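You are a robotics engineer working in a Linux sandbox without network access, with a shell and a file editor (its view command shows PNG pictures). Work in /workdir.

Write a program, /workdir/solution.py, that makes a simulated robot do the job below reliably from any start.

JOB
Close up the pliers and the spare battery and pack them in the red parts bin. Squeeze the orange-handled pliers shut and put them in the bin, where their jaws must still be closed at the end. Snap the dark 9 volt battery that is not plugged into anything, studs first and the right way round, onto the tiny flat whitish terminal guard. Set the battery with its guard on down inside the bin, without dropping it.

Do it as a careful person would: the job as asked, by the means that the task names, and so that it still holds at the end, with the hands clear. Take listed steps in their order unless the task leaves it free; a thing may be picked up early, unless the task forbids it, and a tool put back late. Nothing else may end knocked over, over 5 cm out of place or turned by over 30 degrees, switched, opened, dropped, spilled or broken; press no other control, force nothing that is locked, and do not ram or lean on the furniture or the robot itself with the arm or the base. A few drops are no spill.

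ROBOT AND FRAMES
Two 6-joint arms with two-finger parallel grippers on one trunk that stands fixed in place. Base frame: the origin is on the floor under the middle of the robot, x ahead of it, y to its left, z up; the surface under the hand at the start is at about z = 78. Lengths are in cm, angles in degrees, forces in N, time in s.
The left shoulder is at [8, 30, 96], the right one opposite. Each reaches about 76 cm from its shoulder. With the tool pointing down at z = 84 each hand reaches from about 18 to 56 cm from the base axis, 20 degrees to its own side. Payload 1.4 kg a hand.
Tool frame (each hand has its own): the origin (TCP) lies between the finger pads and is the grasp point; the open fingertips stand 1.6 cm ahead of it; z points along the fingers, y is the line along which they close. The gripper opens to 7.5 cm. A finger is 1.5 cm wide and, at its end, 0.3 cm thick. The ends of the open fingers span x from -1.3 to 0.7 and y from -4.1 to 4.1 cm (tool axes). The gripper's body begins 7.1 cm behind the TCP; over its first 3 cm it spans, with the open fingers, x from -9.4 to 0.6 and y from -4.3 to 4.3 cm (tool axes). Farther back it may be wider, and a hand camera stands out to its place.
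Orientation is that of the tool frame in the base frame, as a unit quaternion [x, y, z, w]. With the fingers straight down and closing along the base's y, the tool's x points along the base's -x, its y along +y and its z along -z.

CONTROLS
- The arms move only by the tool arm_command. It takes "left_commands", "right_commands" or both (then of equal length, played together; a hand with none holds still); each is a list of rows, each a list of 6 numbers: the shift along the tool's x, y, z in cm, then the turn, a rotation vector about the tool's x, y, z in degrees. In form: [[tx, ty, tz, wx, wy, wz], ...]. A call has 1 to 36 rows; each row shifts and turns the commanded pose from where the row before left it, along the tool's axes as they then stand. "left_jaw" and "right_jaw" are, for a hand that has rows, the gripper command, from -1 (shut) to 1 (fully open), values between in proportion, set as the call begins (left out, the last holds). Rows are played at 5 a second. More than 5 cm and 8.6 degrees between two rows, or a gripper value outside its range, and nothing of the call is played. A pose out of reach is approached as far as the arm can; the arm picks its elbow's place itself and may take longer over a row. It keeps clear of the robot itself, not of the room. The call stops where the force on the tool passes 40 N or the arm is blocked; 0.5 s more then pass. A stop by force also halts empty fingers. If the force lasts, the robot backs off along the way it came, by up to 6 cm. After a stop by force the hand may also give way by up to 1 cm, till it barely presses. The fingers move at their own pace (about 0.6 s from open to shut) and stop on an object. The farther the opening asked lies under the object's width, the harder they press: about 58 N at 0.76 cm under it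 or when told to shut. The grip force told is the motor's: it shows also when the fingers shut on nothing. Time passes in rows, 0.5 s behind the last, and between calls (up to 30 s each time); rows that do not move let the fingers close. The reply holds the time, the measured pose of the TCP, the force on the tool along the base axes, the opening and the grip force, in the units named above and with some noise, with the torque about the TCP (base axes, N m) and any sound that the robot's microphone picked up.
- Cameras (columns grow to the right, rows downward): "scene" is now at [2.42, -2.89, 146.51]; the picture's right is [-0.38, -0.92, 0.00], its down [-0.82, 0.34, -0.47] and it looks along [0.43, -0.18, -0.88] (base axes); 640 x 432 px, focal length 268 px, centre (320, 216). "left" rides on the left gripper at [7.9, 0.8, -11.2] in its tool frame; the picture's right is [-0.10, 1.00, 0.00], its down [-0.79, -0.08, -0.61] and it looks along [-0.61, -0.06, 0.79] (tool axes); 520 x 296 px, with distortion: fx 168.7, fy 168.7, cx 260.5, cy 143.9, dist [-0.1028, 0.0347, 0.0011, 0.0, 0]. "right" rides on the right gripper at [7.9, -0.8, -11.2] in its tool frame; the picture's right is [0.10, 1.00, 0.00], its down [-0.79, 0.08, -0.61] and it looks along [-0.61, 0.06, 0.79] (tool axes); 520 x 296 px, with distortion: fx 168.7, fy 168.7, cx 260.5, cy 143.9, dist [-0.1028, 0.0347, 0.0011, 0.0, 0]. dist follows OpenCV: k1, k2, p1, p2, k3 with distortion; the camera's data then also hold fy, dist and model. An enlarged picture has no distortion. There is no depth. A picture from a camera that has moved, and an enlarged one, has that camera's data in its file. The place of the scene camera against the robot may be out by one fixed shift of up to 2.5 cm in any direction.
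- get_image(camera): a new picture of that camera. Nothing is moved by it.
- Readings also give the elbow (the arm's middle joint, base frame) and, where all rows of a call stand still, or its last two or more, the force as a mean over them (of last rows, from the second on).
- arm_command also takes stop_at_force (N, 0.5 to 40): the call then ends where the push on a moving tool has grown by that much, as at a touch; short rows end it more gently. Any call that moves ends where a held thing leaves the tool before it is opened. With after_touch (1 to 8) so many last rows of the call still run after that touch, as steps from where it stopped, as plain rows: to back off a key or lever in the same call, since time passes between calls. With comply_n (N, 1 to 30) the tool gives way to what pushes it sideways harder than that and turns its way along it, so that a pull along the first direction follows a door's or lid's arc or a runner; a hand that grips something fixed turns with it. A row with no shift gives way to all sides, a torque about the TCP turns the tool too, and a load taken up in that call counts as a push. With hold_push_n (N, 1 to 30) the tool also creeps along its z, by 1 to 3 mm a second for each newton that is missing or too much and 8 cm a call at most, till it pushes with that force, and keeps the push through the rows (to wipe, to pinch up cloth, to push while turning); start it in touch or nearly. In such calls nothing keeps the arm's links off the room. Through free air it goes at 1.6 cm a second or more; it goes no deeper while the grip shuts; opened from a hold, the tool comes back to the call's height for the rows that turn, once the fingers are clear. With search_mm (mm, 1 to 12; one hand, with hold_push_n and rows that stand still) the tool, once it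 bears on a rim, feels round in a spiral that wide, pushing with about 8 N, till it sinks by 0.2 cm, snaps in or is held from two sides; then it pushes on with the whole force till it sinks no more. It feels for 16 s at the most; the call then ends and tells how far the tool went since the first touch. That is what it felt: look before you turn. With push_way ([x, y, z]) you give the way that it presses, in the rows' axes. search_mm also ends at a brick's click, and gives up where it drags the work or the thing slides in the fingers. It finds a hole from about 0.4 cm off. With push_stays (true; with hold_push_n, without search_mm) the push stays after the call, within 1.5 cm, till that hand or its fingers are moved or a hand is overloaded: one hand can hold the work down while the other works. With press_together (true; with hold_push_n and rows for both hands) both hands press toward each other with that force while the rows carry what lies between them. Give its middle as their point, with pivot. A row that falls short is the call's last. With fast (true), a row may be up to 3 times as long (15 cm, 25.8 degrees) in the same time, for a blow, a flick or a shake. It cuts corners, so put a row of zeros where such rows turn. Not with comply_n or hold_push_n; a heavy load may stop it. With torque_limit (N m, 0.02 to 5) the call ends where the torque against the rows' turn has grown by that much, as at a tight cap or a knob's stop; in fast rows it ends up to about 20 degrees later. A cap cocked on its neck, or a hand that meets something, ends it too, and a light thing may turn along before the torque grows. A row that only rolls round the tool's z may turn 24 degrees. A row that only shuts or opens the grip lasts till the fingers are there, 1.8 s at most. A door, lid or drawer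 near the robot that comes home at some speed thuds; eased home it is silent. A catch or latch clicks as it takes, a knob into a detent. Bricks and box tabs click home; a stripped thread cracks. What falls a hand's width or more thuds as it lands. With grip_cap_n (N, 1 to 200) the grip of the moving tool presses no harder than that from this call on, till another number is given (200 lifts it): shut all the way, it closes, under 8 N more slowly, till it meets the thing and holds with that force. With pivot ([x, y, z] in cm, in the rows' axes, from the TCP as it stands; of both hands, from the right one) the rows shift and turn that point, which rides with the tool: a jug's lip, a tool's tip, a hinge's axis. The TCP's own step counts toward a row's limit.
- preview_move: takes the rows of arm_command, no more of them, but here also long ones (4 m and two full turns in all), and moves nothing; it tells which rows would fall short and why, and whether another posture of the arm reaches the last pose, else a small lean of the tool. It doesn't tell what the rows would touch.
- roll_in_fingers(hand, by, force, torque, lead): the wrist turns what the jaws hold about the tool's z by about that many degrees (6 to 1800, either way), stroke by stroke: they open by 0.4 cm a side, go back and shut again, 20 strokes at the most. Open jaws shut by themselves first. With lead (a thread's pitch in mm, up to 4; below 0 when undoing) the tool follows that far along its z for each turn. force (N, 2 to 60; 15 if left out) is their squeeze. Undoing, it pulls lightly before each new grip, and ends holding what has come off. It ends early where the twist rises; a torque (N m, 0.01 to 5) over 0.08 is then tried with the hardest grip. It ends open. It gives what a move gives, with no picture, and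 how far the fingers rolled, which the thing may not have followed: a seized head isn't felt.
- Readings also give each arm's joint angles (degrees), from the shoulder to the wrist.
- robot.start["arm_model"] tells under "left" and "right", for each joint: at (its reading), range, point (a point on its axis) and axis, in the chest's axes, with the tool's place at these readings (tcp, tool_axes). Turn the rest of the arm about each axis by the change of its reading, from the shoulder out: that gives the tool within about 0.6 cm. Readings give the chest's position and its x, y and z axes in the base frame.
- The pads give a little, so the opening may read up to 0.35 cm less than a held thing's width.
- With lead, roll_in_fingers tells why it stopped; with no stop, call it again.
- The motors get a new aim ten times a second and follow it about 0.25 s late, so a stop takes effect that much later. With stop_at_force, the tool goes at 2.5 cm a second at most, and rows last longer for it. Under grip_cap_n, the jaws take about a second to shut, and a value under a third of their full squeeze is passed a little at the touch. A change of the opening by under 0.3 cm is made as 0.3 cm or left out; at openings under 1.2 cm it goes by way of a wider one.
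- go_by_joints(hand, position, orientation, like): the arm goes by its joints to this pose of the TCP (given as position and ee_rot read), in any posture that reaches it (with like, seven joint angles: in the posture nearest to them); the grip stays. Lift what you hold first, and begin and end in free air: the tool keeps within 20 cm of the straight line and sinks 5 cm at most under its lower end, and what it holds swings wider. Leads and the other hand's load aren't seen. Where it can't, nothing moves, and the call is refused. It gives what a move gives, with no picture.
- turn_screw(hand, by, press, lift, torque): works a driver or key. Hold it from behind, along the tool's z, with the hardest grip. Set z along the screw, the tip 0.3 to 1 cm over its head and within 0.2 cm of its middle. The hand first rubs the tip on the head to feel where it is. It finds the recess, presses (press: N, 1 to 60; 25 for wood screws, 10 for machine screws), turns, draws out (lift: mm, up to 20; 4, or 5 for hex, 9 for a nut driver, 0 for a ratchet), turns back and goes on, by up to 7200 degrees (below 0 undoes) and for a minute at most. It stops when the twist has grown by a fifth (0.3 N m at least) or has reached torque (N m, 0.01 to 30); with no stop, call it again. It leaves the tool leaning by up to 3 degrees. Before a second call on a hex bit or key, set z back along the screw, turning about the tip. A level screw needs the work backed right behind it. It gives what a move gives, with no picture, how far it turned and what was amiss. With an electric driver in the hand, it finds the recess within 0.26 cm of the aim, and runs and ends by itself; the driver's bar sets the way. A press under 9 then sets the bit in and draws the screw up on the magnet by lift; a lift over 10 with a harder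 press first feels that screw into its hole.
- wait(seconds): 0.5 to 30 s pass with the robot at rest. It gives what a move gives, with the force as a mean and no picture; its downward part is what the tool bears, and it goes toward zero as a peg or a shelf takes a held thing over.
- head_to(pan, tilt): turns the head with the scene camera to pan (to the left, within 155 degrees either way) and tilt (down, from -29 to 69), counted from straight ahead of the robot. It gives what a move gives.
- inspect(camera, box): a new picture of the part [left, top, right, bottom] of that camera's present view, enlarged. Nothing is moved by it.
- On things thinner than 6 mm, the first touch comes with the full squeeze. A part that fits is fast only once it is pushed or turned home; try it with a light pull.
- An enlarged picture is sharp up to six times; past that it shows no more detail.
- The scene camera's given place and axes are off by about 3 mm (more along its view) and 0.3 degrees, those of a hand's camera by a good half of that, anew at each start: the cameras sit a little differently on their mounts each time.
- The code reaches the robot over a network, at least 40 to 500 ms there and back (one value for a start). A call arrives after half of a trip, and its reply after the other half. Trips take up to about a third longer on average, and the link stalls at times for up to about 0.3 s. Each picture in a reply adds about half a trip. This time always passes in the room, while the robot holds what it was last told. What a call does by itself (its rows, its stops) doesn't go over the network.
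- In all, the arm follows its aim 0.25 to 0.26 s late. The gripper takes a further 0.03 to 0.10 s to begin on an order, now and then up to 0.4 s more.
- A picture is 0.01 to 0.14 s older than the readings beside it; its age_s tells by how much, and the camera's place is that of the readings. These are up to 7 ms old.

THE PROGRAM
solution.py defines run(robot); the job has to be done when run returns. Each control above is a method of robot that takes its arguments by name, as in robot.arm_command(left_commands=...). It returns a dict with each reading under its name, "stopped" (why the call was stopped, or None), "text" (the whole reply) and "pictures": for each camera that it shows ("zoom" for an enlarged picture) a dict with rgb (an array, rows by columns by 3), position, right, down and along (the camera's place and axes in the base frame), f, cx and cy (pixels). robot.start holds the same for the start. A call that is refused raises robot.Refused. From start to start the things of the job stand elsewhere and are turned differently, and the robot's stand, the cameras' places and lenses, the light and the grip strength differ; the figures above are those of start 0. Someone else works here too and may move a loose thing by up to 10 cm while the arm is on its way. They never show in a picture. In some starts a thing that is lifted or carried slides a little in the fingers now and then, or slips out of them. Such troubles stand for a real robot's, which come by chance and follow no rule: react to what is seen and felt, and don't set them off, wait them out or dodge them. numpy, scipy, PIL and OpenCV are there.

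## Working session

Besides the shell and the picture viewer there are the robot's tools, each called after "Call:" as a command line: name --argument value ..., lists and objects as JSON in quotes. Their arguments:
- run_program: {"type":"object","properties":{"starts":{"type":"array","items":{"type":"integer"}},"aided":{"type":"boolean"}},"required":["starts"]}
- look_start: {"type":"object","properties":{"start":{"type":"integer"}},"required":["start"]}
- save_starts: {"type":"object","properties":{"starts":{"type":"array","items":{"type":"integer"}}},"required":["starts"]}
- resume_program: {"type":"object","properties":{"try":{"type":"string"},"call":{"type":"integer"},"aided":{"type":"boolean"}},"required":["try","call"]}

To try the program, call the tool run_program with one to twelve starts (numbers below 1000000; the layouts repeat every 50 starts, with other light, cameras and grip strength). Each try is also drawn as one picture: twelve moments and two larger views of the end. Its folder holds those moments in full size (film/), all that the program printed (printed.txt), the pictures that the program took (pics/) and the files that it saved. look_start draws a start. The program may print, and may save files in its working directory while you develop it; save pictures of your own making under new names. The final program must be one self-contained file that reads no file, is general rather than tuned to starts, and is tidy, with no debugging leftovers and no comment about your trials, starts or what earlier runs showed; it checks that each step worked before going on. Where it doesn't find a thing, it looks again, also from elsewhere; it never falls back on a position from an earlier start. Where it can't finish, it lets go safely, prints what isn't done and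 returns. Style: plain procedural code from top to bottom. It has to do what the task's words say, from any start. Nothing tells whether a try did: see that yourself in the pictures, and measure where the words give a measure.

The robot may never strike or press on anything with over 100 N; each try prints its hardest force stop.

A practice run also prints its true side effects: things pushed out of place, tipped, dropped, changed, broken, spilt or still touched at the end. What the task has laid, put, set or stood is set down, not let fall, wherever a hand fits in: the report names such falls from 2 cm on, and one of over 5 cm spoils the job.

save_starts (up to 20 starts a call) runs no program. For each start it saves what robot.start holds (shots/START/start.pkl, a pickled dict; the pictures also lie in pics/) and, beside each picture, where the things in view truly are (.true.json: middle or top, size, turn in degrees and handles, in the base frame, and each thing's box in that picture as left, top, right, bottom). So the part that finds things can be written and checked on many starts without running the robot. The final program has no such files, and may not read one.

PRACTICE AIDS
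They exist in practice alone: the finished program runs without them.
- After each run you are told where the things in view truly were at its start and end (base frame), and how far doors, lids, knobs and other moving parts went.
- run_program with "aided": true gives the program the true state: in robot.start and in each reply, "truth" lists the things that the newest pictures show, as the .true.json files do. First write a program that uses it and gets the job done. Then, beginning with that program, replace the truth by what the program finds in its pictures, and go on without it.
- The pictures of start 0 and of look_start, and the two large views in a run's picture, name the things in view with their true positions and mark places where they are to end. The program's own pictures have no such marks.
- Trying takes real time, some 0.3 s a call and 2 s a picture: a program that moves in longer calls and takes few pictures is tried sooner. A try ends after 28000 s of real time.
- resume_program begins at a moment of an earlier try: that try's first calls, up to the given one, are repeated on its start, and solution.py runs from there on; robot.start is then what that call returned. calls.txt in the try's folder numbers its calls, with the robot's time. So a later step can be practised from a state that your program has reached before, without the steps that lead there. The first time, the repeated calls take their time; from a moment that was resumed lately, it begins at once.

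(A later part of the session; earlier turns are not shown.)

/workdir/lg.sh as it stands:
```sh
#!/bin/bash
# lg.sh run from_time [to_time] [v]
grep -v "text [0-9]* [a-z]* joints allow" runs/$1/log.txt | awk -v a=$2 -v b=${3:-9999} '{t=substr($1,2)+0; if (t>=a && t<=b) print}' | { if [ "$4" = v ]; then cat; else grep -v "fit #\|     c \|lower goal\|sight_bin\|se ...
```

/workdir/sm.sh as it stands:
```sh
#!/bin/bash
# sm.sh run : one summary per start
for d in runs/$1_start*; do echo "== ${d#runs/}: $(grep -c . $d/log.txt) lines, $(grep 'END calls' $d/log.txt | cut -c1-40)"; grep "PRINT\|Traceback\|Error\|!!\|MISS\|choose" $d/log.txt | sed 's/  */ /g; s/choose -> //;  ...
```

Call:
run_program --starts '[4,52,6,19,20,21,23,24,25,26,27,28]' --aided true

```text
start 4: the program ran to its end; ended at 768 s after 491 calls; force stops 0; side effects: none; picture: runs/033_start4/film.png
truly, at the start (base frame, cm): pliers handle middle [37.8, -23.0, 78.9], turned to 30.0 degrees (shut 0.0, open 30.0); orange combination pliers middle [42.8, -25.1, 78.9], turned -108.0 degrees; battery terminal guard middle [46.6, -2.2, 78.3], turned -14.0 degrees; spare 9 volt battery middle [58.0, 15.0, 80.3], turned -90.0 degrees; red parts bin middle [59.6, -13.8, 84.2], turned 0.0 degrees; cream surface socket middle [74.9, 25.8, 80.0], turned -84.0 degrees; tall blue housing middle [66.5, 58.5, 81.2], turned -104.0 degrees; light blue cable middle [77.6, -40.9, 78.8]; clear-handled screwdriver middle [78.4, -10.5, 78.8], turned 17.0 degrees; white cable middle [80.4, -45.0, 79.2]
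truly, at the end (base frame, cm): pliers handle middle [59.6, -12.3, 79.3], turned to 0.0 degrees (shut 0.0, open 30.0); orange combination pliers middle [62.1, -14.3, 79.3], turned -90.0 degrees; battery terminal guard middle [56.6, -20.9, 78.7], turned 80.0 degrees; red parts bin middle [59.6, -13.8, 84.2], turned 0.0 degrees; tall blue housing middle [66.5, 58.5, 81.2], turned -104.0 degrees
truly, parts that move: pliers handle turns from 0 (shut) to 30 (open) degrees: 30 at the start, -0 to 30 on the way, 0 at the end; white switch third rocker turns from -7 (shut) to 7 (open) degrees: 7 at the start, 7 to 7 on the way, 7 at the end; white switch second rocker turns from -7 (shut) to 7 (open) degrees: 7 at the start, 7 to 7 on the way, 7 at the end; white switch first rocker turns from -7 (shut) to 7 (open) degrees: -7 at the start, -7 to -7 on the way, -7 at the end
Done.

start 52: the program ran to its end; ended at 445 s after 347 calls; force stops 0; side effects: none; picture: runs/033_start52/film.png
truly, at the start (base frame, cm): pliers handle middle [31.4, -19.4, 78.9], turned to 30.0 degrees (shut 0.0, open 30.0); orange combination pliers middle [34.8, -15.1, 78.9], turned -32.0 degrees; battery terminal guard middle [48.8, 21.9, 78.3], turned -33.0 degrees; spare 9 volt battery middle [53.0, 25.0, 80.3], turned -90.0 degrees; short red wire middle [59.5, -21.6, 78.2], turned -116.0 degrees; cream surface socket middle [69.9, 35.8, 80.0], turned -84.0 degrees; red parts bin middle [55.0, -2.0, 84.2], turned 0.0 degrees; light blue cable middle [72.6, -30.9, 78.8]; white cable middle [75.4, -35.0, 79.2]; white triple switch middle [71.9, 9.1, 79.2], turned -93.0 degrees; white switch first rocker middle [73.9, 9.0, 80.4], turned to -7.0 degrees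 (shut -7.0, open 7.0); dark blue cable middle [80.2, -36.0, 78.3]; dark red cable middle [81.3, -38.9, 78.8]; tall blue housing middle [61.5, 68.5, 81.2], turned -104.0 degrees
truly, at the end (base frame, cm): pliers handle middle [55.5, -1.1, 79.3], turned to 0.0 degrees (shut 0.0, open 30.0); orange combination pliers middle [58.2, -2.7, 79.3], turned -82.0 degrees; battery terminal guard middle [52.4, 0.3, 78.7], turned -94.0 degrees; cream surface socket middle [69.9, 35.8, 80.0], turned -84.0 degrees; light blue cable middle [72.6, -30.9, 78.8]; tall blue housing middle [61.5, 68.5, 81.2], turned -104.0 degrees; white cable middle [75.4, -35.0, 79.2]
truly, parts that move: pliers handle turns from 0 (shut) to 30 (open) degrees: 30 at the start, -0 to 30 on the way, 0 at the end; white switch first rocker turns from -7 (shut) to 7 (open) degrees: -7 at the start, -7 to -7 on the way, -7 at the end; white switch third rocker turns from -7 (shut) to 7 (open) degrees: 7 at the start, 7 to 7 on the way, 7 at the end; white switch second rocker turns from -7 (shut) to 7 (open) degrees: 7 at the start, 7 to 7 on the way, 7 at the end
Trouble: the guard cannot be seen in the expected place.
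Done.

start 6: the program ran to its end; ended at 395 s after 324 calls; force stops 0; side effects: orange combination pliers was let fall 4 cm into its place; picture: runs/033_start6/film.png
truly, at the start (base frame, cm): pliers handle middle [32.9, -31.6, 78.9], turned to 30.0 degrees (shut 0.0, open 30.0); orange combination pliers middle [38.0, -33.5, 78.9], turned -104.0 degrees; battery terminal guard middle [26.3, 9.6, 78.3], turned -159.0 degrees; short red wire middle [54.5, -31.6, 78.2], turned -116.0 degrees; spare 9 volt battery middle [48.0, 15.0, 80.3], turned -90.0 degrees; red parts bin middle [50.0, -9.5, 84.2], turned 178.0 degrees; cream surface socket middle [64.9, 25.8, 80.0], turned -84.0 degrees; light blue cable middle [67.6, -40.9, 78.8]; clear-handled screwdriver middle [68.4, -10.5, 78.8], turned 17.0 degrees; tall blue housing middle [56.5, 58.5, 81.2], turned -104.0 degrees; white cable middle [70.4, -45.0, 79.2]; single-stripped blue lead middle [71.2, -8.0, 78.2], turned 179.0 degrees; white switch third rocker middle [65.0, -0.8, 80.4], turned to 7.0 degrees (shut -7.0, open 7.0); dark blue cable middle [75.2, -46.0, 78.3]; white switch second rocker middle [66.9, -0.9, 80.4], turned to 7.0 degrees (shut -7.0, open 7.0); white triple switch middle [66.9, -0.9, 79.2], turned -93.0 degrees
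truly, at the end (base frame, cm): pliers handle middle [50.9, -8.2, 79.3], turned to -0.0 degrees (shut 0.0, open 30.0); orange combination pliers middle [53.9, -9.4, 79.3], turned -72.0 degrees; battery terminal guard middle [49.7, -16.3, 78.7], turned 1.0 degrees; short red wire middle [54.5, -31.6, 78.2], turned -116.0 degrees; spare 9 volt battery middle [49.7, -16.3, 81.1], turned 2.0 degrees; red parts bin middle [50.0, -9.5, 84.2], turned 178.0 degrees; tall blue housing middle [56.5, 58.5, 81.2], turned -104.0 degrees; cream surface socket middle [64.9, 25.8, 80.0], turned -84.0 degrees; light blue cable middle [67.6, -40.9, 78.8]; white cable middle [70.4, -45.0, 79.2]; clear-handled screwdriver middle [68.4, -10.5, 78.8], turned 17.0 degrees; dark blue cable middle [75.2, -46.0, 78.3]
truly, parts that move: pliers handle turns from 0 (shut) to 30 (open) degrees: 30 at the start, -0 to 30 on the way, -0 at the end; white switch third rocker turns from -7 (shut) to 7 (open) degrees: 7 at the start, 7 to 7 on the way, 7 at the end; white switch second rocker turns from -7 (shut) to 7 (open) degrees: 7 at the start, 7 to 7 on the way, 7 at the end; white switch first rocker turns from -7 (shut) to 7 (open) degrees: -7 at the start, -7 to -7 on the way, -7 at the end
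Trouble: the pliers slipped out of the fingers.
Trouble: the battery cannot be seen in the expected place.
Done.

start 19: the program ran to its end; ended at 520 s after 403 calls; force stops 0; side effects: none; picture: runs/033_start19/film.png
truly, at the start (base frame, cm): pliers handle middle [35.8, -15.2, 78.9], turned to 30.0 degrees (shut 0.0, open 30.0); orange combination pliers middle [41.3, -15.8, 78.9], turned -90.0 degrees; battery terminal guard middle [34.7, 15.6, 78.3], turned -22.0 degrees; spare 9 volt battery middle [53.0, 20.0, 80.3], turned -90.0 degrees; short red wire middle [59.5, -26.6, 78.2], turned -116.0 degrees; red parts bin middle [55.3, -6.2, 84.2], turned 3.0 degrees; cream surface socket middle [69.9, 30.8, 80.0], turned -84.0 degrees; light blue cable middle [72.6, -35.9, 78.8]; white cable middle [75.4, -40.0, 79.2]; clear-handled screwdriver middle [73.4, -5.5, 78.8], turned 17.0 degrees; tall blue housing middle [61.5, 63.5, 81.2], turned -104.0 degrees; white switch third rocker middle [70.0, 4.2, 80.4], turned to 7.0 degrees (shut -7.0, open 7.0); white switch second rocker middle [71.9, 4.1, 80.4], turned to 7.0 degrees (shut -7.0, open 7.0); white triple switch middle [71.9, 4.1, 79.2], turned -93.0 degrees; dark blue cable middle [80.2, -41.0, 78.3]; white switch first rocker middle [73.9, 4.0, 80.4], turned to -7.0 degrees (shut -7.0, open 7.0)
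truly, at the end (base frame, cm): pliers handle middle [54.9, -4.5, 79.3], turned to 0.0 degrees (shut 0.0, open 30.0); orange combination pliers middle [57.5, -6.4, 79.3], turned -86.0 degrees; battery terminal guard middle [52.8, -13.5, 78.7], turned 90.0 degrees; cream surface socket middle [69.9, 30.8, 80.0], turned -84.0 degrees; tall blue housing middle [61.5, 63.5, 81.2], turned -104.0 degrees; red parts bin middle [55.3, -6.2, 84.2], turned 3.0 degrees; light blue cable middle [72.6, -35.9, 78.8]; white cable middle [75.4, -40.0, 79.2]
truly, parts that move: pliers handle turns from 0 (shut) to 30 (open) degrees: 30 at the start, -0 to 30 on the way, 0 at the end; white switch third rocker turns from -7 (shut) to 7 (open) degrees: 7 at the start, 7 to 7 on the way, 7 at the end; white switch second rocker turns from -7 (shut) to 7 (open) degrees: 7 at the start, 7 to 7 on the way, 7 at the end; white switch first rocker turns from -7 (shut) to 7 (open) degrees: -7 at the start, -7 to -7 on the way, -7 at the end
Done.

start 20: the program ran to its end; ended at 552 s after 471 calls; force stops 0; side effects: none; picture: runs/033_start20/film.png
truly, at the start (base frame, cm): pliers handle middle [29.3, -28.6, 78.9], turned to 30.0 degrees (shut 0.0, open 30.0); orange combination pliers middle [34.4, -26.6, 78.9], turned -63.0 degrees; battery terminal guard middle [39.5, 7.0, 78.3], turned 180.0 degrees; spare 9 volt battery middle [53.0, 15.0, 80.3], turned -90.0 degrees; short red wire middle [59.5, -31.6, 78.2], turned -116.0 degrees; red parts bin middle [55.9, -11.7, 84.2], turned 180.0 degrees; cream surface socket middle [69.9, 25.8, 80.0], turned -84.0 degrees; light blue cable middle [72.6, -40.9, 78.8]; clear-handled screwdriver middle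 [73.4, -10.5, 78.8], turned 17.0 degrees; tall blue housing middle [61.5, 58.5, 81.2], turned -104.0 degrees; white cable middle [75.4, -45.0, 79.2]; single-stripped blue lead middle [76.2, -8.0, 78.2], turned 179.0 degrees; white switch third rocker middle [70.0, -0.8, 80.4], turned to 7.0 degrees (shut -7.0, open 7.0); white switch second rocker middle [71.9, -0.9, 80.4], turned to 7.0 degrees (shut -7.0, open 7.0); white triple switch middle [71.9, -0.9, 79.2], turned -93.0 degrees
truly, at the end (base frame, cm): pliers handle middle [56.2, -10.7, 79.3], turned to -0.0 degrees (shut 0.0, open 30.0); orange combination pliers middle [59.0, -12.2, 79.3], turned -79.0 degrees; battery terminal guard middle [51.6, -14.4, 78.7], turned -91.0 degrees; short red wire middle [59.5, -31.6, 78.2], turned -116.0 degrees; red parts bin middle [55.8, -11.7, 84.2], turned 180.0 degrees; tall blue housing middle [61.5, 58.5, 81.2], turned -104.0 degrees; cream surface socket middle [69.9, 25.8, 80.0], turned -84.0 degrees; light blue cable middle [72.6, -40.9, 78.8]; white cable middle [75.4, -45.0, 79.2]
truly, parts that move: pliers handle turns from 0 (shut) to 30 (open) degrees: 30 at the start, -0 to 30 on the way, -0 at the end; white switch third rocker turns from -7 (shut) to 7 (open) degrees: 7 at the start, 7 to 7 on the way, 7 at the end; white switch second rocker turns from -7 (shut) to 7 (open) degrees: 7 at the start, 7 to 7 on the way, 7 at the end; white switch first rocker turns from -7 (shut) to 7 (open) degrees: -7 at the start, -7 to -7 on the way, -7 at the end
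Trouble: the bin has been moved.
Trouble: the bin has been moved.
Trouble: the bin has been moved.
Done.

start 21: the program ran to its end; ended at 592 s after 462 calls; force stops 0; side effects: none; picture: runs/033_start21/film.png
truly, at the start (base frame, cm): pliers handle middle [27.9, -14.3, 78.9], turned to 30.0 degrees (shut 0.0, open 30.0); orange combination pliers middle [33.4, -13.6, 78.9], turned -76.0 degrees; battery terminal guard middle [46.3, 16.8, 78.3], turned 8.0 degrees; spare 9 volt battery middle [53.0, 20.0, 80.3], turned -90.0 degrees; short red wire middle [59.5, -26.6, 78.2], turned -116.0 degrees; red parts bin middle [55.0, -7.0, 84.2], turned 0.0 degrees; cream surface socket middle [69.9, 30.8, 80.0], turned -84.0 degrees; light blue cable middle [72.6, -35.9, 78.8]; white cable middle [75.4, -40.0, 79.2]; clear-handled screwdriver middle [73.4, -5.5, 78.8], turned 17.0 degrees; tall blue housing middle [61.5, 63.5, 81.2], turned -104.0 degrees; white triple switch middle [71.9, 4.1, 79.2], turned -93.0 degrees; dark blue cable middle [80.2, -41.0, 78.3]
truly, at the end (base frame, cm): pliers handle middle [54.9, -4.6, 79.3], turned to 0.0 degrees (shut 0.0, open 30.0); orange combination pliers middle [57.5, -6.5, 79.3], turned -88.0 degrees; battery terminal guard middle [52.8, -13.5, 78.7], turned -93.0 degrees; spare 9 volt battery middle [52.8, -13.5, 81.1], turned -92.0 degrees; cream surface socket middle [69.9, 30.8, 80.0], turned -84.0 degrees; tall blue housing middle [61.5, 63.5, 81.2], turned -104.0 degrees; red parts bin middle [55.1, -6.3, 84.2], turned 0.0 degrees; light blue cable middle [72.6, -35.9, 78.8]; white cable middle [75.4, -40.0, 79.2]
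truly, parts that move: pliers handle turns from 0 (shut) to 30 (open) degrees: 30 at the start, -0 to 30 on the way, 0 at the end; white switch first rocker turns from -7 (shut) to 7 (open) degrees: -7 at the start, -7 to -7 on the way, -7 at the end; white switch third rocker turns from -7 (shut) to 7 (open) degrees: 7 at the start, 7 to 7 on the way, 7 at the end; white switch second rocker turns from -7 (shut) to 7 (open) degrees: 7 at the start, 7 to 7 on the way, 7 at the end
Done.

start 23: the program ran to its end; ended at 784 s after 690 calls; force stops 0; side effects: none; picture: runs/033_start23/film.png
truly, at the start (base frame, cm): pliers handle middle [34.1, -21.5, 78.9], turned to 30.0 degrees (shut 0.0, open 30.0); orange combination pliers middle [39.4, -20.3, 78.9], turned -71.0 degrees; battery terminal guard middle [49.5, 8.2, 78.3], turned -129.0 degrees; spare 9 volt battery middle [58.0, 25.0, 80.3], turned -90.0 degrees; short red wire middle [64.5, -21.6, 78.2], turned -116.0 degrees; red parts bin middle [60.0, -2.0, 84.2], turned 0.0 degrees; cream surface socket middle [74.9, 35.8, 80.0], turned -84.0 degrees; light blue cable middle [77.6, -30.9, 78.8]; white cable middle [80.4, -35.0, 79.2]; white triple switch middle [76.9, 9.1, 79.2], turned -93.0 degrees
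truly, at the end (base frame, cm): pliers handle middle [61.0, 0.1, 79.3], turned to 0.0 degrees (shut 0.0, open 30.0); orange combination pliers middle [63.3, -2.1, 79.3], turned -95.0 degrees; battery terminal guard middle [56.5, -9.0, 78.7], turned 1.0 degrees; spare 9 volt battery middle [56.5, -9.0, 81.1], turned 2.0 degrees; cream surface socket middle [74.9, 35.8, 80.0], turned -84.0 degrees
truly, parts that move: pliers handle turns from 0 (shut) to 30 (open) degrees: 30 at the start, -0 to 30 on the way, 0 at the end; white switch second rocker turns from -7 (shut) to 7 (open) degrees: 7 at the start, 7 to 7 on the way, 7 at the end; white switch first rocker turns from -7 (shut) to 7 (open) degrees: -7 at the start, -7 to -7 on the way, -7 at the end; white switch third rocker turns from -7 (shut) to 7 (open) degrees: 7 at the start, 7 to 7 on the way, 7 at the end
Done.

start 24: the program ran to its end; ended at 634 s after 446 calls; force stops 0; side effects: none; picture: runs/033_start24/film.png
truly, at the start (base frame, cm): pliers handle middle [39.3, -17.5, 78.9], turned to 30.0 degrees (shut 0.0, open 30.0); orange combination pliers middle [40.6, -22.8, 78.9], turned -160.0 degrees; battery terminal guard middle [56.3, 9.4, 78.3], turned -151.0 degrees; spare 9 volt battery middle [58.0, 15.0, 80.3], turned -90.0 degrees; red parts bin middle [60.0, -12.0, 84.2], turned 0.0 degrees; cream surface socket middle [74.9, 25.8, 80.0], turned -84.0 degrees; tall blue housing middle [66.5, 58.5, 81.2], turned -104.0 degrees; light blue cable middle [77.6, -40.9, 78.8]; clear-handled screwdriver middle [78.4, -10.5, 78.8], turned 17.0 degrees; white cable middle [80.4, -45.0, 79.2]
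truly, at the end (base frame, cm): pliers handle middle [59.7, -10.2, 79.3], turned to 0.0 degrees (shut 0.0, open 30.0); orange combination pliers middle [62.2, -12.2, 79.3], turned -91.0 degrees; spare 9 volt battery middle [64.4, -18.8, 81.1], turned -122.0 degrees; red parts bin middle [60.0, -12.0, 84.2], turned 0.0 degrees; tall blue housing middle [66.5, 58.5, 81.2], turned -104.0 degrees
truly, parts that move: pliers handle turns from 0 (shut) to 30 (open) degrees: 30 at the start, -0 to 30 on the way, 0 at the end; white switch first rocker turns from -7 (shut) to 7 (open) degrees: -7 at the start, -7 to -7 on the way, -7 at the end; white switch second rocker turns from -7 (shut) to 7 (open) degrees: 7 at the start, 7 to 7 on the way, 7 at the end; white switch third rocker turns from -7 (shut) to 7 (open) degrees: 7 at the start, 7 to 7 on the way, 7 at the end
Done.

start 25: the program ran to its end; ended at 594 s after 418 calls; force stops 0; side effects: none; picture: runs/033_start25/film.png
truly, at the start (base frame, cm): pliers handle middle [35.9, -10.9, 78.9], turned to 30.0 degrees (shut 0.0, open 30.0); orange combination pliers middle [41.3, -11.4, 78.9], turned -90.0 degrees; battery terminal guard middle [38.1, 15.7, 78.3], turned 11.0 degrees; spare 9 volt battery middle [58.0, 25.0, 80.3], turned -90.0 degrees; short red wire middle [64.5, -21.6, 78.2], turned -116.0 degrees; red parts bin middle [57.7, -0.8, 84.2], turned 173.0 degrees; cream surface socket middle [74.9, 35.8, 80.0], turned -84.0 degrees; light blue cable middle [77.6, -30.9, 78.8]; white cable middle [80.4, -35.0, 79.2]; white triple switch middle [76.9, 9.1, 79.2], turned -93.0 degrees
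truly, at the end (base frame, cm): pliers handle middle [58.6, -0.9, 79.3], turned to 0.0 degrees (shut 0.0, open 30.0); orange combination pliers middle [61.5, -2.2, 79.3], turned -76.0 degrees; battery terminal guard middle [54.1, -4.4, 78.7], turned 88.0 degrees; spare 9 volt battery middle [54.1, -4.4, 81.1], turned 88.0 degrees; cream surface socket middle [74.9, 35.8, 80.0], turned -84.0 degrees
truly, parts that move: pliers handle turns from 0 (shut) to 30 (open) degrees: 30 at the start, -0 to 30 on the way, 0 at the end; white switch first rocker turns from -7 (shut) to 7 (open) degrees: -7 at the start, -7 to -7 on the way, -7 at the end; earth terminal screw turns from 0 (shut) to 540 (open) degrees: 0 at the start, 0 to 0 on the way, 0 at the end; white switch third rocker turns from -7 (shut) to 7 (open) degrees: 7 at the start, 7 to 7 on the way, 7 at the end; white switch second rocker turns from -7 (shut) to 7 (open) degrees: 7 at the start, 7 to 7 on the way, 7 at the end
Done.

start 26: the program ran to its end; ended at 505 s after 427 calls; force stops 0; side effects: none; picture: runs/033_start26/film.png
truly, at the start (base frame, cm): pliers handle middle [33.2, -16.0, 78.9], turned to 30.0 degrees (shut 0.0, open 30.0); orange combination pliers middle [38.4, -14.6, 78.9], turned -69.0 degrees; battery terminal guard middle [42.8, 13.2, 78.3], turned 42.0 degrees; spare 9 volt battery middle [58.0, 25.0, 80.3], turned -90.0 degrees; short red wire middle [64.5, -21.6, 78.2], turned -116.0 degrees; red parts bin middle [60.0, -2.0, 84.2], turned 0.0 degrees; cream surface socket middle [74.9, 35.8, 80.0], turned -84.0 degrees; light blue cable middle [77.6, -30.9, 78.8]; white cable middle [80.4, -35.0, 79.2]; white triple switch middle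 [76.9, 9.1, 79.2], turned -93.0 degrees
truly, at the end (base frame, cm): pliers handle middle [61.5, -0.3, 79.3], turned to 0.0 degrees (shut 0.0, open 30.0); orange combination pliers middle [63.9, -2.4, 79.3], turned -92.0 degrees; battery terminal guard middle [57.6, -8.4, 78.7], turned -89.0 degrees; spare 9 volt battery middle [57.6, -8.4, 81.1], turned -90.0 degrees; cream surface socket middle [74.9, 35.8, 80.0], turned -84.0 degrees
truly, parts that move: pliers handle turns from 0 (shut) to 30 (open) degrees: 30 at the start, -0 to 30 on the way, 0 at the end; white switch first rocker turns from -7 (shut) to 7 (open) degrees: -7 at the start, -7 to -7 on the way, -7 at the end; white switch third rocker turns from -7 (shut) to 7 (open) degrees: 7 at the start, 7 to 7 on the way, 7 at the end; white switch second rocker turns from -7 (shut) to 7 (open) degrees: 7 at the start, 7 to 7 on the way, 7 at the end; earth terminal screw turns from 0 (shut) to 540 (open) degrees: 0 at the start, 0 to 0 on the way, 0 at the end
Done.

start 27: the program ran to its end; ended at 449 s after 404 calls; force stops 0; side effects: none; picture: runs/033_start27/film.png
truly, at the start (base frame, cm): pliers handle middle [33.9, -20.9, 78.9], turned to 30.0 degrees (shut 0.0, open 30.0); orange combination pliers middle [39.2, -19.8, 78.9], turned -72.0 degrees; battery terminal guard middle [45.7, 20.3, 78.3], turned 36.0 degrees; spare 9 volt battery middle [53.0, 25.0, 80.3], turned -90.0 degrees; short red wire middle [59.5, -21.6, 78.2], turned -116.0 degrees; cream surface socket middle [69.9, 35.8, 80.0], turned -84.0 degrees; red parts bin middle [55.0, -2.0, 84.2], turned 0.0 degrees; light blue cable middle [72.6, -30.9, 78.8]; white cable middle [75.4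, -35.0, 79.2]; white triple switch middle [71.9, 9.1, 79.2], turned -93.0 degrees; dark blue cable middle [80.2, -36.0, 78.3]; dark red cable middle [81.3, -38.9, 78.8]; tall blue housing middle [61.5, 68.5, 81.2], turned -104.0 degrees
truly, at the end (base frame, cm): pliers handle middle [55.7, -0.6, 79.3], turned to 0.0 degrees (shut 0.0, open 30.0); orange combination pliers middle [58.1, -2.7, 79.3], turned -93.0 degrees; battery terminal guard middle [51.8, 1.7, 78.7], turned -92.0 degrees; cream surface socket middle [69.9, 35.8, 80.0], turned -84.0 degrees; light blue cable middle [72.6, -30.9, 78.8]; tall blue housing middle [61.5, 68.5, 81.2], turned -104.0 degrees; spare 9 volt battery middle [51.8, 1.7, 81.1], turned -94.0 degrees; white cable middle [75.4, -35.0, 79.2]; red parts bin middle [55.0, -2.0, 84.2], turned 0.0 degrees
truly, parts that move: pliers handle turns from 0 (shut) to 30 (open) degrees: 30 at the start, -0 to 30 on the way, 0 at the end; white switch first rocker turns from -7 (shut) to 7 (open) degrees: -7 at the start, -7 to -7 on the way, -7 at the end; white switch third rocker turns from -7 (shut) to 7 (open) degrees: 7 at the start, 7 to 7 on the way, 7 at the end; white switch second rocker turns from -7 (shut) to 7 (open) degrees: 7 at the start, 7 to 7 on the way, 7 at the end
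Done.

start 28: the program ran to its end; ended at 785 s after 569 calls; force stops 0; side effects: none; picture: runs/033_start28/film.png
truly, at the start (base frame, cm): pliers handle middle [36.6, -11.0, 78.9], turned to 30.0 degrees (shut 0.0, open 30.0); orange combination pliers middle [42.0, -10.9, 78.9], turned -83.0 degrees; battery terminal guard middle [52.5, 18.5, 78.3], turned -153.0 degrees; spare 9 volt battery middle [58.0, 20.0, 80.3], turned -90.0 degrees; short red wire middle [64.5, -26.6, 78.2], turned -116.0 degrees; red parts bin middle [59.7, -1.8, 84.2], turned 172.0 degrees; cream surface socket middle [74.9, 30.8, 80.0], turned -84.0 degrees; light blue cable middle [77.6, -35.9, 78.8]; white cable middle [80.4, -40.0, 79.2]; tall blue housing middle [66.5, 63.5, 81.2], turned -104.0 degrees
truly, at the end (base frame, cm): pliers handle middle [61.2, -1.2, 79.3], turned to 0.0 degrees (shut 0.0, open 30.0); orange combination pliers middle [64.0, -2.8, 79.3], turned -81.0 degrees; spare 9 volt battery middle [58.9, -7.8, 81.1], turned 172.0 degrees; tall blue housing middle [66.5, 63.5, 81.2], turned -104.0 degrees; cream surface socket middle [74.9, 30.8, 80.0], turned -84.0 degrees
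truly, parts that move: pliers handle turns from 0 (shut) to 30 (open) degrees: 30 at the start, -0 to 30 on the way, 0 at the end; white switch third rocker turns from -7 (shut) to 7 (open) degrees: 7 at the start, 7 to 7 on the way, 7 at the end; white switch second rocker turns from -7 (shut) to 7 (open) degrees: 7 at the start, 7 to 7 on the way, 7 at the end; white switch first rocker turns from -7 (shut) to 7 (open) degrees: -7 at the start, -7 to -7 on the way, -7 at the end
Trouble: the pliers cannot be seen in the expected place.
Done.
```

```bash
cd /workdir && ./sm.sh 033 | cut -c1-105
```

```text
== 033_start19: 433 lines, [520] END calls 403 real 764 cpu 89 {'he
[48] pliers right width 6.5 goal [ 58.91 -10.95 79.49] y-88.7 t14.7 final True
[84] pliers right width 6.48 goal [ 58.37 -11.09 79.53] y-87.8 t10.6 final True
[230] battery left width 2.6 goal [36.18 15.26 78.6 ] y-21.7 t0.0 final True
[264] battery left width 2.52 goal [36.18 15.26 78.6 ] y-21.7 t0.0 final True
[282] battery left width 2.52 goal [36.18 15.26 78.6 ] y-21.7 t0.0 final True
[313] MISS [ 0. -0.02] offset [0 0] drift [0. 0.]
[318] !! arm_command 262 None snap
[337] battery left width 2.52 goal [36. 9. 78.4] y150.0 t0.0 final False
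[378] battery right width 2.6 goal [ 54.09 -14.04 78.87] y91.9 t2.5 final True
[424] battery right width 2.52 goal [ 54.22 -13.75 78.83] y90.5 t0.9 final True
[520] PRINT Done.
== 033_start20: 482 lines, [552] END calls 471 real 845 cpu 81 {'he
[45] pliers right width 6.5 goal [ 57.65 -17.45 79.57] y-82.3 t12.8 final True
[69] pliers right width 6.34 goal [ 57.78 -17.28 78.77] y-80.3 t14.0 final True
[158] battery left width 2.6 goal [38.76 5.98 78.6 ] y179.8 t0.0 final True
[192] battery left width 2.56 goal [38.76 5.98 78.6 ] y179.8 t0.0 final True
[207] battery left width 2.56 goal [38.76 5.98 78.6 ] y179.8 t0.0 final True
[234] MISS [-0.26 -0.16] offset [0 0] drift [0. 0.]
[244] MISS [0.12 0.22] offset [0 0] drift [-0.09 -0.06]
[258] MISS [0.12 0.14] offset [0 0] drift [-0.05 0.02]
[273] MISS [ 0.02 -0.11] offset [0 0] drift [-0.01 0.07]
[275] !! arm_command 256 None snap
[291] battery left width 2.56 goal [30. 12. 78.4] y-60.0 t0.0 final False
[326] battery right width 2.6 goal [ 51.35 -15.58 78.89] y-90.6 t4.8 final True
[349] PRINT Trouble: the bin has been moved.
[360] battery right width 2.6 goal [ 51.64 -15.79 78.91] y-91.0 t3.8 final True
[380] PRINT Trouble: the bin has been moved.
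[390] battery right width 2.6 goal [ 51.25 -15.28 78.94] y-91.6 t5.6 final True
[411] PRINT Trouble: the bin has been moved.
[438] battery right width 2.6 goal [ 51.33 -15.61 78.88] y-91.0 t4.3 final True
[473] battery right width 2.52 goal [ 51.33 -15.61 78.88] y-91.0 t4.3 final True
[552] PRINT Done.
== 033_start21: 459 lines, [592] END calls 462 real 834 cpu 86 {'he
[55] pliers right width 6.5 goal [ 58.32 -10.12 78.84] y-91.3 t14.6 final True
[91] pliers right width 6.5 goal [ 57.7 -10.15 78.9 ] y-89.1 t9.4 final True
[231] guard left width 2.0 goal [48. 18. 78.] y-60.0 t0.0 final True
[277] guard left width 1.91 goal [48. 18. 78.] y-60.0 t0.0 final True
[307] battery left width 2.6 goal [47.86 17.94 78.6 ] y-60.3 t0.0 final True
[341] battery left width 2.53 goal [47.86 17.94 78.6 ] y-60.3 t0.0 final True
[360] battery left width 2.53 goal [47.86 17.94 78.6 ] y-60.3 t0.0 final True
[398] MISS [ 0.02 -0. ] offset [0 0] drift [0. 0.]
[401] !! arm_command 326 None snap
[419] battery left width 2.53 goal [33. 15. 78.4] y-60.0 t0.0 final False
[462] battery right width 2.6 goal [ 53.34 -11.59 78.95] y-90.0 t6.7 final True
[513] battery right width 2.53 goal [ 53.36 -11.62 78.94] y-92.1 t6.7 final True
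[592] PRINT Done.
== 033_start23: 866 lines, [784] END calls 690 real 1086 cpu 145 {'
[47] pliers right width 6.5 goal [ 35.53 -22.73 78. ] y-90.0 t0.0 final False
[81] pliers right width 6.38 goal [ 35.53 -22.73 78. ] y-90.0 t0.0 final False
[108] pliers right width 6.5 goal [60.93 -5.43 78.55] y-96.7 t12.7 final True
[130] pliers right width 6.46 goal [61.12 -5.45 78.76] y-96.4 t13.7 final True
[309] guard left width 2.0 goal [42. 9. 78.] y-150.0 t0.0 final True
[370] guard left width 1.92 goal [42. 6. 78.] y-150.0 t0.0 final True
[400] battery left width 2.6 goal [42.49 6.18 78.6 ] y-149.8 t0.0 final True
[432] battery left width 2.54 goal [42.49 6.18 78.6 ] y-149.8 t0.0 final True
[444] battery left width 2.54 goal [42.49 6.18 78.6 ] y-149.8 t0.0 final True
[478] MISS [-0.14 0.2 ] offset [0 0] drift [0. 0.]
[484] MISS [ 0.04 -0.08] offset [0 0] drift [-0.05 0.07]
[486] !! arm_command 441 None snap
[502] battery left width 2.52 goal [36. 12. 78.4] y150.0 t0.0 final False
[536] battery right width 2.6 goal [56.45 -7.13 79.03] y176.6 t8.4 final True
[574] battery right width 2.52 goal [36. 12. 78.4] y90.0 t0.0 final False
[600] battery right width 1.7 goal [56.69 -8.64 79.05] y1.6 t8.6 final True
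[633] battery right width 1.63 goal [56.14 -7.92 79.14] y2.6 t11.6 final True
[784] PRINT Done.
== 033_start24: 594 lines, [633] END calls 446 real 875 cpu 104 {'h
[53] pliers right width 6.5 goal [ 60.24 -16.64 78.58] y-92.0 t6.8 final True
[86] pliers right width 6.49 goal [ 60.13 -16.66 78.55] y-91.0 t5.9 final True
[281] battery left width 2.6 goal [55.53 9.23 78.6 ] y-151.3 t0.0 final True
[321] battery left width 2.53 goal [55.53 9.23 78.6 ] y-151.3 t0.0 final True
[337] battery left width 2.53 goal [55.53 9.23 78.6 ] y-151.3 t0.0 final True
[377] MISS [-0.24 0.3 ] offset [0 0] drift [0. 0.]
[407] MISS [ 0.03 -0.04] offset [0 0] drift [-0.08 0.11]
[410] !! arm_command 293 None snap
[430] battery left width 2.53 goal [36. 18. 78.4] y-120.0 t0.0 final False
[465] battery right width 1.7 goal [ 63.57 -19.08 79.02] y-116.4 t10.8 final True
[517] battery right width 1.63 goal [ 63.57 -19.08 79.02] y-116.4 t10.8 final True
[633] PRINT Done.
== 033_start25: 444 lines, [593] END calls 418 real 826 cpu 78 {'he
[58] pliers left width 6.5 goal [58.97 -5.35 79.22] y-82.5 t12.6 final True
[106] pliers left width 6.26 goal [59.57 -5.69 79.41] y-78.7 t18.2 final True
[210] guard left width 2.0 goal [39. 15. 78.] y-120.0 t0.0 final True
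[259] guard left width 1.9 goal [39. 15. 78.] y-120.0 t0.0 final True
[296] battery left width 2.6 goal [39.16 15.2 78.6 ] y-119.6 t0.0 final True
[329] battery left width 2.55 goal [39.16 15.2 78.6 ] y-119.6 t0.0 final True
[344] battery left width 2.55 goal [39.16 15.2 78.6 ] y-119.6 t0.0 final True
[399] MISS [ 0.05 -0.02] offset [0 0] drift [0. 0.]
[401] !! arm_command 294 None snap
[418] battery left width 2.55 goal [36. 12. 78.4] y150.0 t0.0 final False
[460] battery right width 2.6 goal [53.53 -4.02 78.92] y85.1 t4.6 final True
[515] battery right width 2.52 goal [53.22 -3.82 79.02] y87.6 t7.8 final True
[593] PRINT Done.
== 033_start26: 502 lines, [505] END calls 427 real 777 cpu 88 {'he
[46] pliers right width 6.5 goal [63.11 -5.79 79.1 ] y-95.1 t15.4 final True
[82] pliers right width 6.45 goal [63.52 -5.84 78.69] y-94.0 t15.5 final True
[182] guard left width 2.0 goal [45. 15. 78.] y-120.0 t0.0 final True
[222] guard left width 1.92 goal [45. 15. 78.] y-120.0 t0.0 final True
[257] battery left width 2.6 goal [45.07 15.15 78.6 ] y-120.3 t0.0 final True
[287] battery left width 2.52 goal [45.07 15.15 78.6 ] y-120.3 t0.0 final True
[303] battery left width 2.52 goal [45.07 15.15 78.6 ] y-120.3 t0.0 final True
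[335] MISS [ 0.06 -0.02] offset [0 0] drift [0. 0.]
[338] !! arm_command 300 None snap
[353] battery left width 2.52 goal [39. 9. 78.4] y-30.0 t0.0 final False
[394] battery right width 2.6 goal [58.51 -8.51 78.89] y-91.0 t2.9 final True
[438] battery right width 2.52 goal [59.24 -8.26 78.92] y-88.6 t4.6 final True
[505] PRINT Done.
== 033_start27: 432 lines, [449] END calls 404 real 696 cpu 61 {'he
[49] pliers right width 6.5 goal [57.05 -7.88 78.75] y-91.4 t14.0 final True
[85] pliers right width 6.44 goal [57.05 -7.88 78.75] y-91.4 t14.0 final True
[172] guard left width 2.0 goal [45. 18. 78.] y-90.0 t0.0 final True
[214] guard left width 1.9 goal [45. 18. 78.] y-90.0 t0.0 final True
[245] battery left width 2.6 goal [44.83 17.97 78.6 ] y-90.0 t0.0 final True
[273] battery left width 2.52 goal [44.83 17.97 78.6 ] y-90.0 t0.0 final True
[291] battery left width 2.52 goal [44.83 17.97 78.6 ] y-90.0 t0.0 final True
[340] MISS [0.01 0.04] offset [0 0] drift [0. 0.]
[342] !! arm_command 312 None snap
[357] battery left width 2.52 goal [52.16 0.09 79.04] y-93.0 t8.1 final True
[449] PRINT Done.
== 033_start28: 696 lines, [784] END calls 569 real 1044 cpu 108 {'
[56] pliers left width 6.5 goal [63.77 -7.69 78.89] y-80.1 t17.8 final True
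[80] PRINT Trouble: the pliers cannot be seen in the expected place.
[203] pliers left width 6.5 goal [63.6 -7.69 78.98] y-81.2 t18.1 final True
[268] pliers left width 6.24 goal [64.03 -7.97 79.14] y-79.3 t20.7 final True
[370] guard left width 2.0 goal [48. 18. 78.] y180.0 t0.0 final True
[418] guard left width 1.92 goal [48. 18. 78.] y180.0 t0.0 final True
[447] battery left width 2.6 goal [48.75 17.83 78.6 ] y178.4 t0.0 final True
[480] battery left width 2.52 goal [48.75 17.83 78.6 ] y178.4 t0.0 final True
[497] battery left width 2.52 goal [48.75 17.83 78.6 ] y178.4 t0.0 final True
[545] MISS [0.15 0.24] offset [0 0] drift [0. 0.]
[568] MISS [ 0.04 -0.1 ] offset [0 0] drift [0.05 0.08]
[570] !! arm_command 412 None snap
[586] battery left width 2.52 goal [36. 21. 78.4] y-120.0 t0.0 final False
[627] battery right width 1.7 goal [60.07 -9.02 78.98] y171.2 t7.2 final True
[670] battery right width 1.62 goal [60.07 -9.02 78.98] y171.2 t7.2 final True
[784] PRINT Done.
== 033_start4: 537 lines, [767] END calls 491 real 995 cpu 103 {'h
[62] pliers right width 6.5 goal [ 61.1 -19.59 79.52] y-91.5 t12.5 final True
[108] pliers right width 6.48 goal [ 61.01 -19.55 78.69] y-90.3 t10.3 final True
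[264] guard left width 2.0 goal [42. -3. 78.] y-90.0 t0.0 final True
[320] guard left width 1.9 goal [45. 0. 78.] y-60.0 t0.0 final True
[357] battery left width 2.6 goal [45.34 -0.17 78.6 ] y-59.9 t0.0 final True
[396] battery left width 2.54 goal [45.34 -0.17 78.6 ] y-59.9 t0.0 final True
[418] battery left width 2.54 goal [45.34 -0.17 78.6 ] y-59.9 t0.0 final True
[478] MISS [-0.02 -0.03] offset [0 0] drift [0. 0.]
[480] !! arm_command 311 None snap
[503] battery left width 2.53 goal [36. 3. 78.4] y150.0 t0.0 final False
[550] battery right width 2.6 goal [ 56.53 -22.37 79.1 ] y87.7 t10.0 final True
[605] battery right width 2.53 goal [ 56.48 -22.65 79.09] y85.9 t9.7 final True
[767] PRINT Done.
== 033_start52: 399 lines, [445] END calls 347 real 700 cpu 63 {'he
[55] pliers right width 6.5 goal [59.72 -5.91 78.99] y-84.4 t17.9 final True
[84] pliers right width 6.35 goal [58.78 -5.97 78.81] y-83.1 t12.6 final True
[198] battery left width 2.6 goal [50.49 22.45 78.6 ] y-32.8 t0.0 final True
[233] battery left width 2.51 goal [50.49 22.45 78.6 ] y-32.8 t0.0 final True
[251] battery left width 2.51 goal [50.49 22.45 78.6 ] y-32.8 t0.0 final True
[260] PRINT Trouble: the guard cannot be seen in the expected place.
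[270] battery left width 2.51 goal [46.65 18.18 78.6 ] y-31.7 t0.0 final True
[320] MISS [ 0.01 -0.01] offset [0 0] drift [0. 0.]
[323] !! arm_command 260 None snap
[343] battery left width 2.51 goal [53.51 1.41 79.12] y-91.2 t10.7 final True
[445] PRINT Done.
== 033_start6: 384 lines, [392] END calls 324 real 630 cpu 62 {'he
[52] pliers right width 6.5 goal [ 52.4 -13.04 78.86] y-72.5 t15.9 final True
[84] pliers right width 6.25 goal [ 52.25 -12.99 78.75] y-72.1 t14.2 final True
[118] !! arm_command 101 stopped in row 1 (right hand): the held thing left the tool; the commanded pose 
[119] PRINT Trouble: the pliers slipped out of the fingers.
[134] battery left width 2.6 goal [25.24 10.51 78.6 ] y-159.1 t0.0 final True
[170] battery left width 2.52 goal [25.24 10.51 78.6 ] y-159.1 t0.0 final True
[187] battery left width 2.52 goal [25.24 10.51 78.6 ] y-159.1 t0.0 final True
[214] MISS [ 0.04 -0.06] offset [0 0] drift [0. 0.]
[216] !! arm_command 189 None snap
[233] battery left width 2.52 goal [30. 12. 78.4] y-120.0 t0.0 final False
[269] battery right width 2.6 goal [ 47.96 -16.31 78.84] y177.6 t1.5 final True
[294] PRINT Trouble: the battery cannot be seen in the expected place.
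[304] battery right width 2.6 goal [ 48.49 -16.69 78.85] y-1.9 t1.7 final True
[340] battery right width 2.52 goal [ 48.31 -15.99 78.87] y-0.0 t2.3 final True
[392] PRINT Done.
```

```bash
cd /workdir && ./lg.sh 033_start6 60 200 | head -50
```

```text
[60] look -> right pliers [ 34.67 -35.71 78. ] y-90.7 t0.0 err [-2.42 1.6 -0.34] [ 0.34 -0.82 5.28] TRUE [37.3, -32.8, 78.9] y-90.0 t0 pivot [36.0, -37.0, 78.9] open 0.0
[64] look -> right pliers [ 34.57 -35.67 78. ] y-90.7 t0.0 err [-2.42 1.6 -0.3 ] [ 0.29 -0.79 5.28] TRUE [37.3, -32.8, 78.9] y-90.0 t0 pivot [36.0, -37.0, 78.9] open 0.0
[77] lower -> right height 0.11 off [-0.06 -0.06 0.19] [-0.14 0.26 0.03] F [-5.2, -0.8, 4.3]
[84] check_grip -> slid 0.51 gap 6.25 in tool [-3.05 0.31 4.14] now [ 34.38 -35.88 81.56] y-89.2 t0.4 TRUE [37.3, -32.7, 82.5] y-88.0 t1 pivot [36.1, -37.0, 82.4] open -0.0
[84] choose -> pliers right width 6.25 grip z [ 0.5 -0.05 -0.87] goal [ 52.25 -12.99 78.75] y-72.1 t14.2 final True
[84] route -> right to [50.48 -8.65 84.9 ] q [ 28. 54. 55. 70. -30. 114.] least 0.99 top 102 call 76
[96] check_grip -> slid 0.18 gap 6.25 in tool [-3.08 0.45 4.13] now [ 51.35 -10.37 87.58] y-70.4 t20.3 TRUE [52.2, -7.1, 89.6] y-71.0 t22 pivot [52.4, -11.3, 88.2] open -0.0
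[96] route -> right to [50.48 -8.65 84.9 ] q [ 30. 54. 54. 71. -29. 117.] least 1.00 top 93 call 82
[112] check_grip -> slid 0.26 gap 6.25 in tool [-3.1 0.41 4.19] now [ 52.52 -12.97 82.92] y-71.4 t14.9 TRUE [53.5, -9.9, 84.0] y-72.0 t17 pivot [53.7, -14.3, 83.6] open -0.0
[118] text 101 stopped in row 1 (right hand): the held thing left the tool; the commanded pose is now the measured one
[118] !! arm_command 101 stopped in row 1 (right hand): the held thing left the tool; the commanded pose is now the measured one None
[119] PRINT Trouble: the pliers slipped out of the fingers.
[123] route -> right to [ 33.79 -37.43 98.11] q [-25. -1. 105. 63. 33. -66.] least 3.17 top 106 call 105
[134] find -> bin [48.93 -8.51 78. ] y178.6 t0.0 share 0.99 open 0 head -0.59 TRUE [50.0, -9.5, 84.2] y178.0 t0
[134] find -> pliers [ 52.86 -12.74 78.4 ] y-73.2 t0.0 share 0.92 open 0 head -0.59 TRUE [53.9, -9.4, 79.3] y-72.0 t0 pivot [54.0, -13.8, 79.3] open 0.0
[134] find -> battery [47.19 15.98 78. ] y-90.2 t0.0 share 0.94 open 0 head -0.59 TRUE [48.0, 15.0, 80.3] y-90.0 t0
[134] find -> guard [25.24 10.51 78. ] y-159.1 t0.0 share 1.00 open 0 head -0.59 TRUE [26.3, 9.6, 78.3] y-159.0 t0
[134] choose -> battery left width 2.6 grip z [ 0. 0.17 -0.98] goal [25.24 10.51 78.6 ] y-159.1 t0.0 final True
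[144] route -> left to [46.95 15.98 86.67] q [-21. 42. 70. 57. 8. -17.] least 2.47 top 99 call 122
[150] look -> left battery [47.03 16.05 78. ] y-90.0 t0.0 err [-1.04 1.58 -0.16] [-0.94 2.76 2.32] TRUE [48.0, 15.0, 80.3] y-90.0 t0
[153] look -> left battery [47.09 16.05 78. ] y-89.8 t0.0 err [-0.99 1.58 -0.28] [-0.87 3.37 2.33] TRUE [48.0, 15.0, 80.3] y-90.0 t0
[163] lower -> left height 0.06 off [-0.02 0.03 0.06] [ 0.13 0.28 -0.19] F [-1.5, 1.3, 0.6]
[170] check_grip -> slid 0.09 gap 2.52 in tool [0.62 0.06 4.48] now [47.04 16.05 81.88] y-89.8 t0.3 TRUE [47.9, 15.1, 84.1] y-90.0 t1
[170] choose -> battery left width 2.52 grip z [-0. 0.18 -0.98] goal [25.24 10.51 78.6 ] y-159.1 t0.0 final True
[172] route -> left to [28.88 -9.73 92.51] q [-44. 23. 125. -37. -61. 42.] least 3.03 top 105 call 150
[184] check_grip -> slid 0.10 gap 2.52 in tool [ 0.58 -0.02 4.47] now [ 27.89 -13.9 91.25] y161.5 t71.7 TRUE [29.7, -12.0, 91.0] y158.0 t69
[187] choose -> battery left width 2.52 grip z [-0.01 0.18 -0.98] goal [25.24 10.51 78.6 ] y-159.1 t0.0 final True
[187] route -> left to [25.14 10.71 87.1 ] q [-49. 7. 121. 41. -0. 23.] least 3.62 top 92 call 160
[193] check_grip -> slid 0.08 gap 2.52 in tool [ 0.62 -0.01 4.41] now [25.29 10.47 82.67] y-159.3 t0.2 TRUE [26.2, 10.1, 84.9] y-160.0 t2
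[193] look -> left guard [25.01 10.83 78. ] y-159.0 t0.0 err [-1.26 2.31 -0.54] [0.62 3.51 2.01] TRUE [26.3, 9.6, 78.3] y-159.0 t0
[198] look -> left guard [25.03 10.88 78. ] y-158.9 t0.0 err [-1.26 2.31 -0.48] [0.63 3.49 2.01] TRUE [26.3, 9.6, 78.3] y-159.0 t0
```

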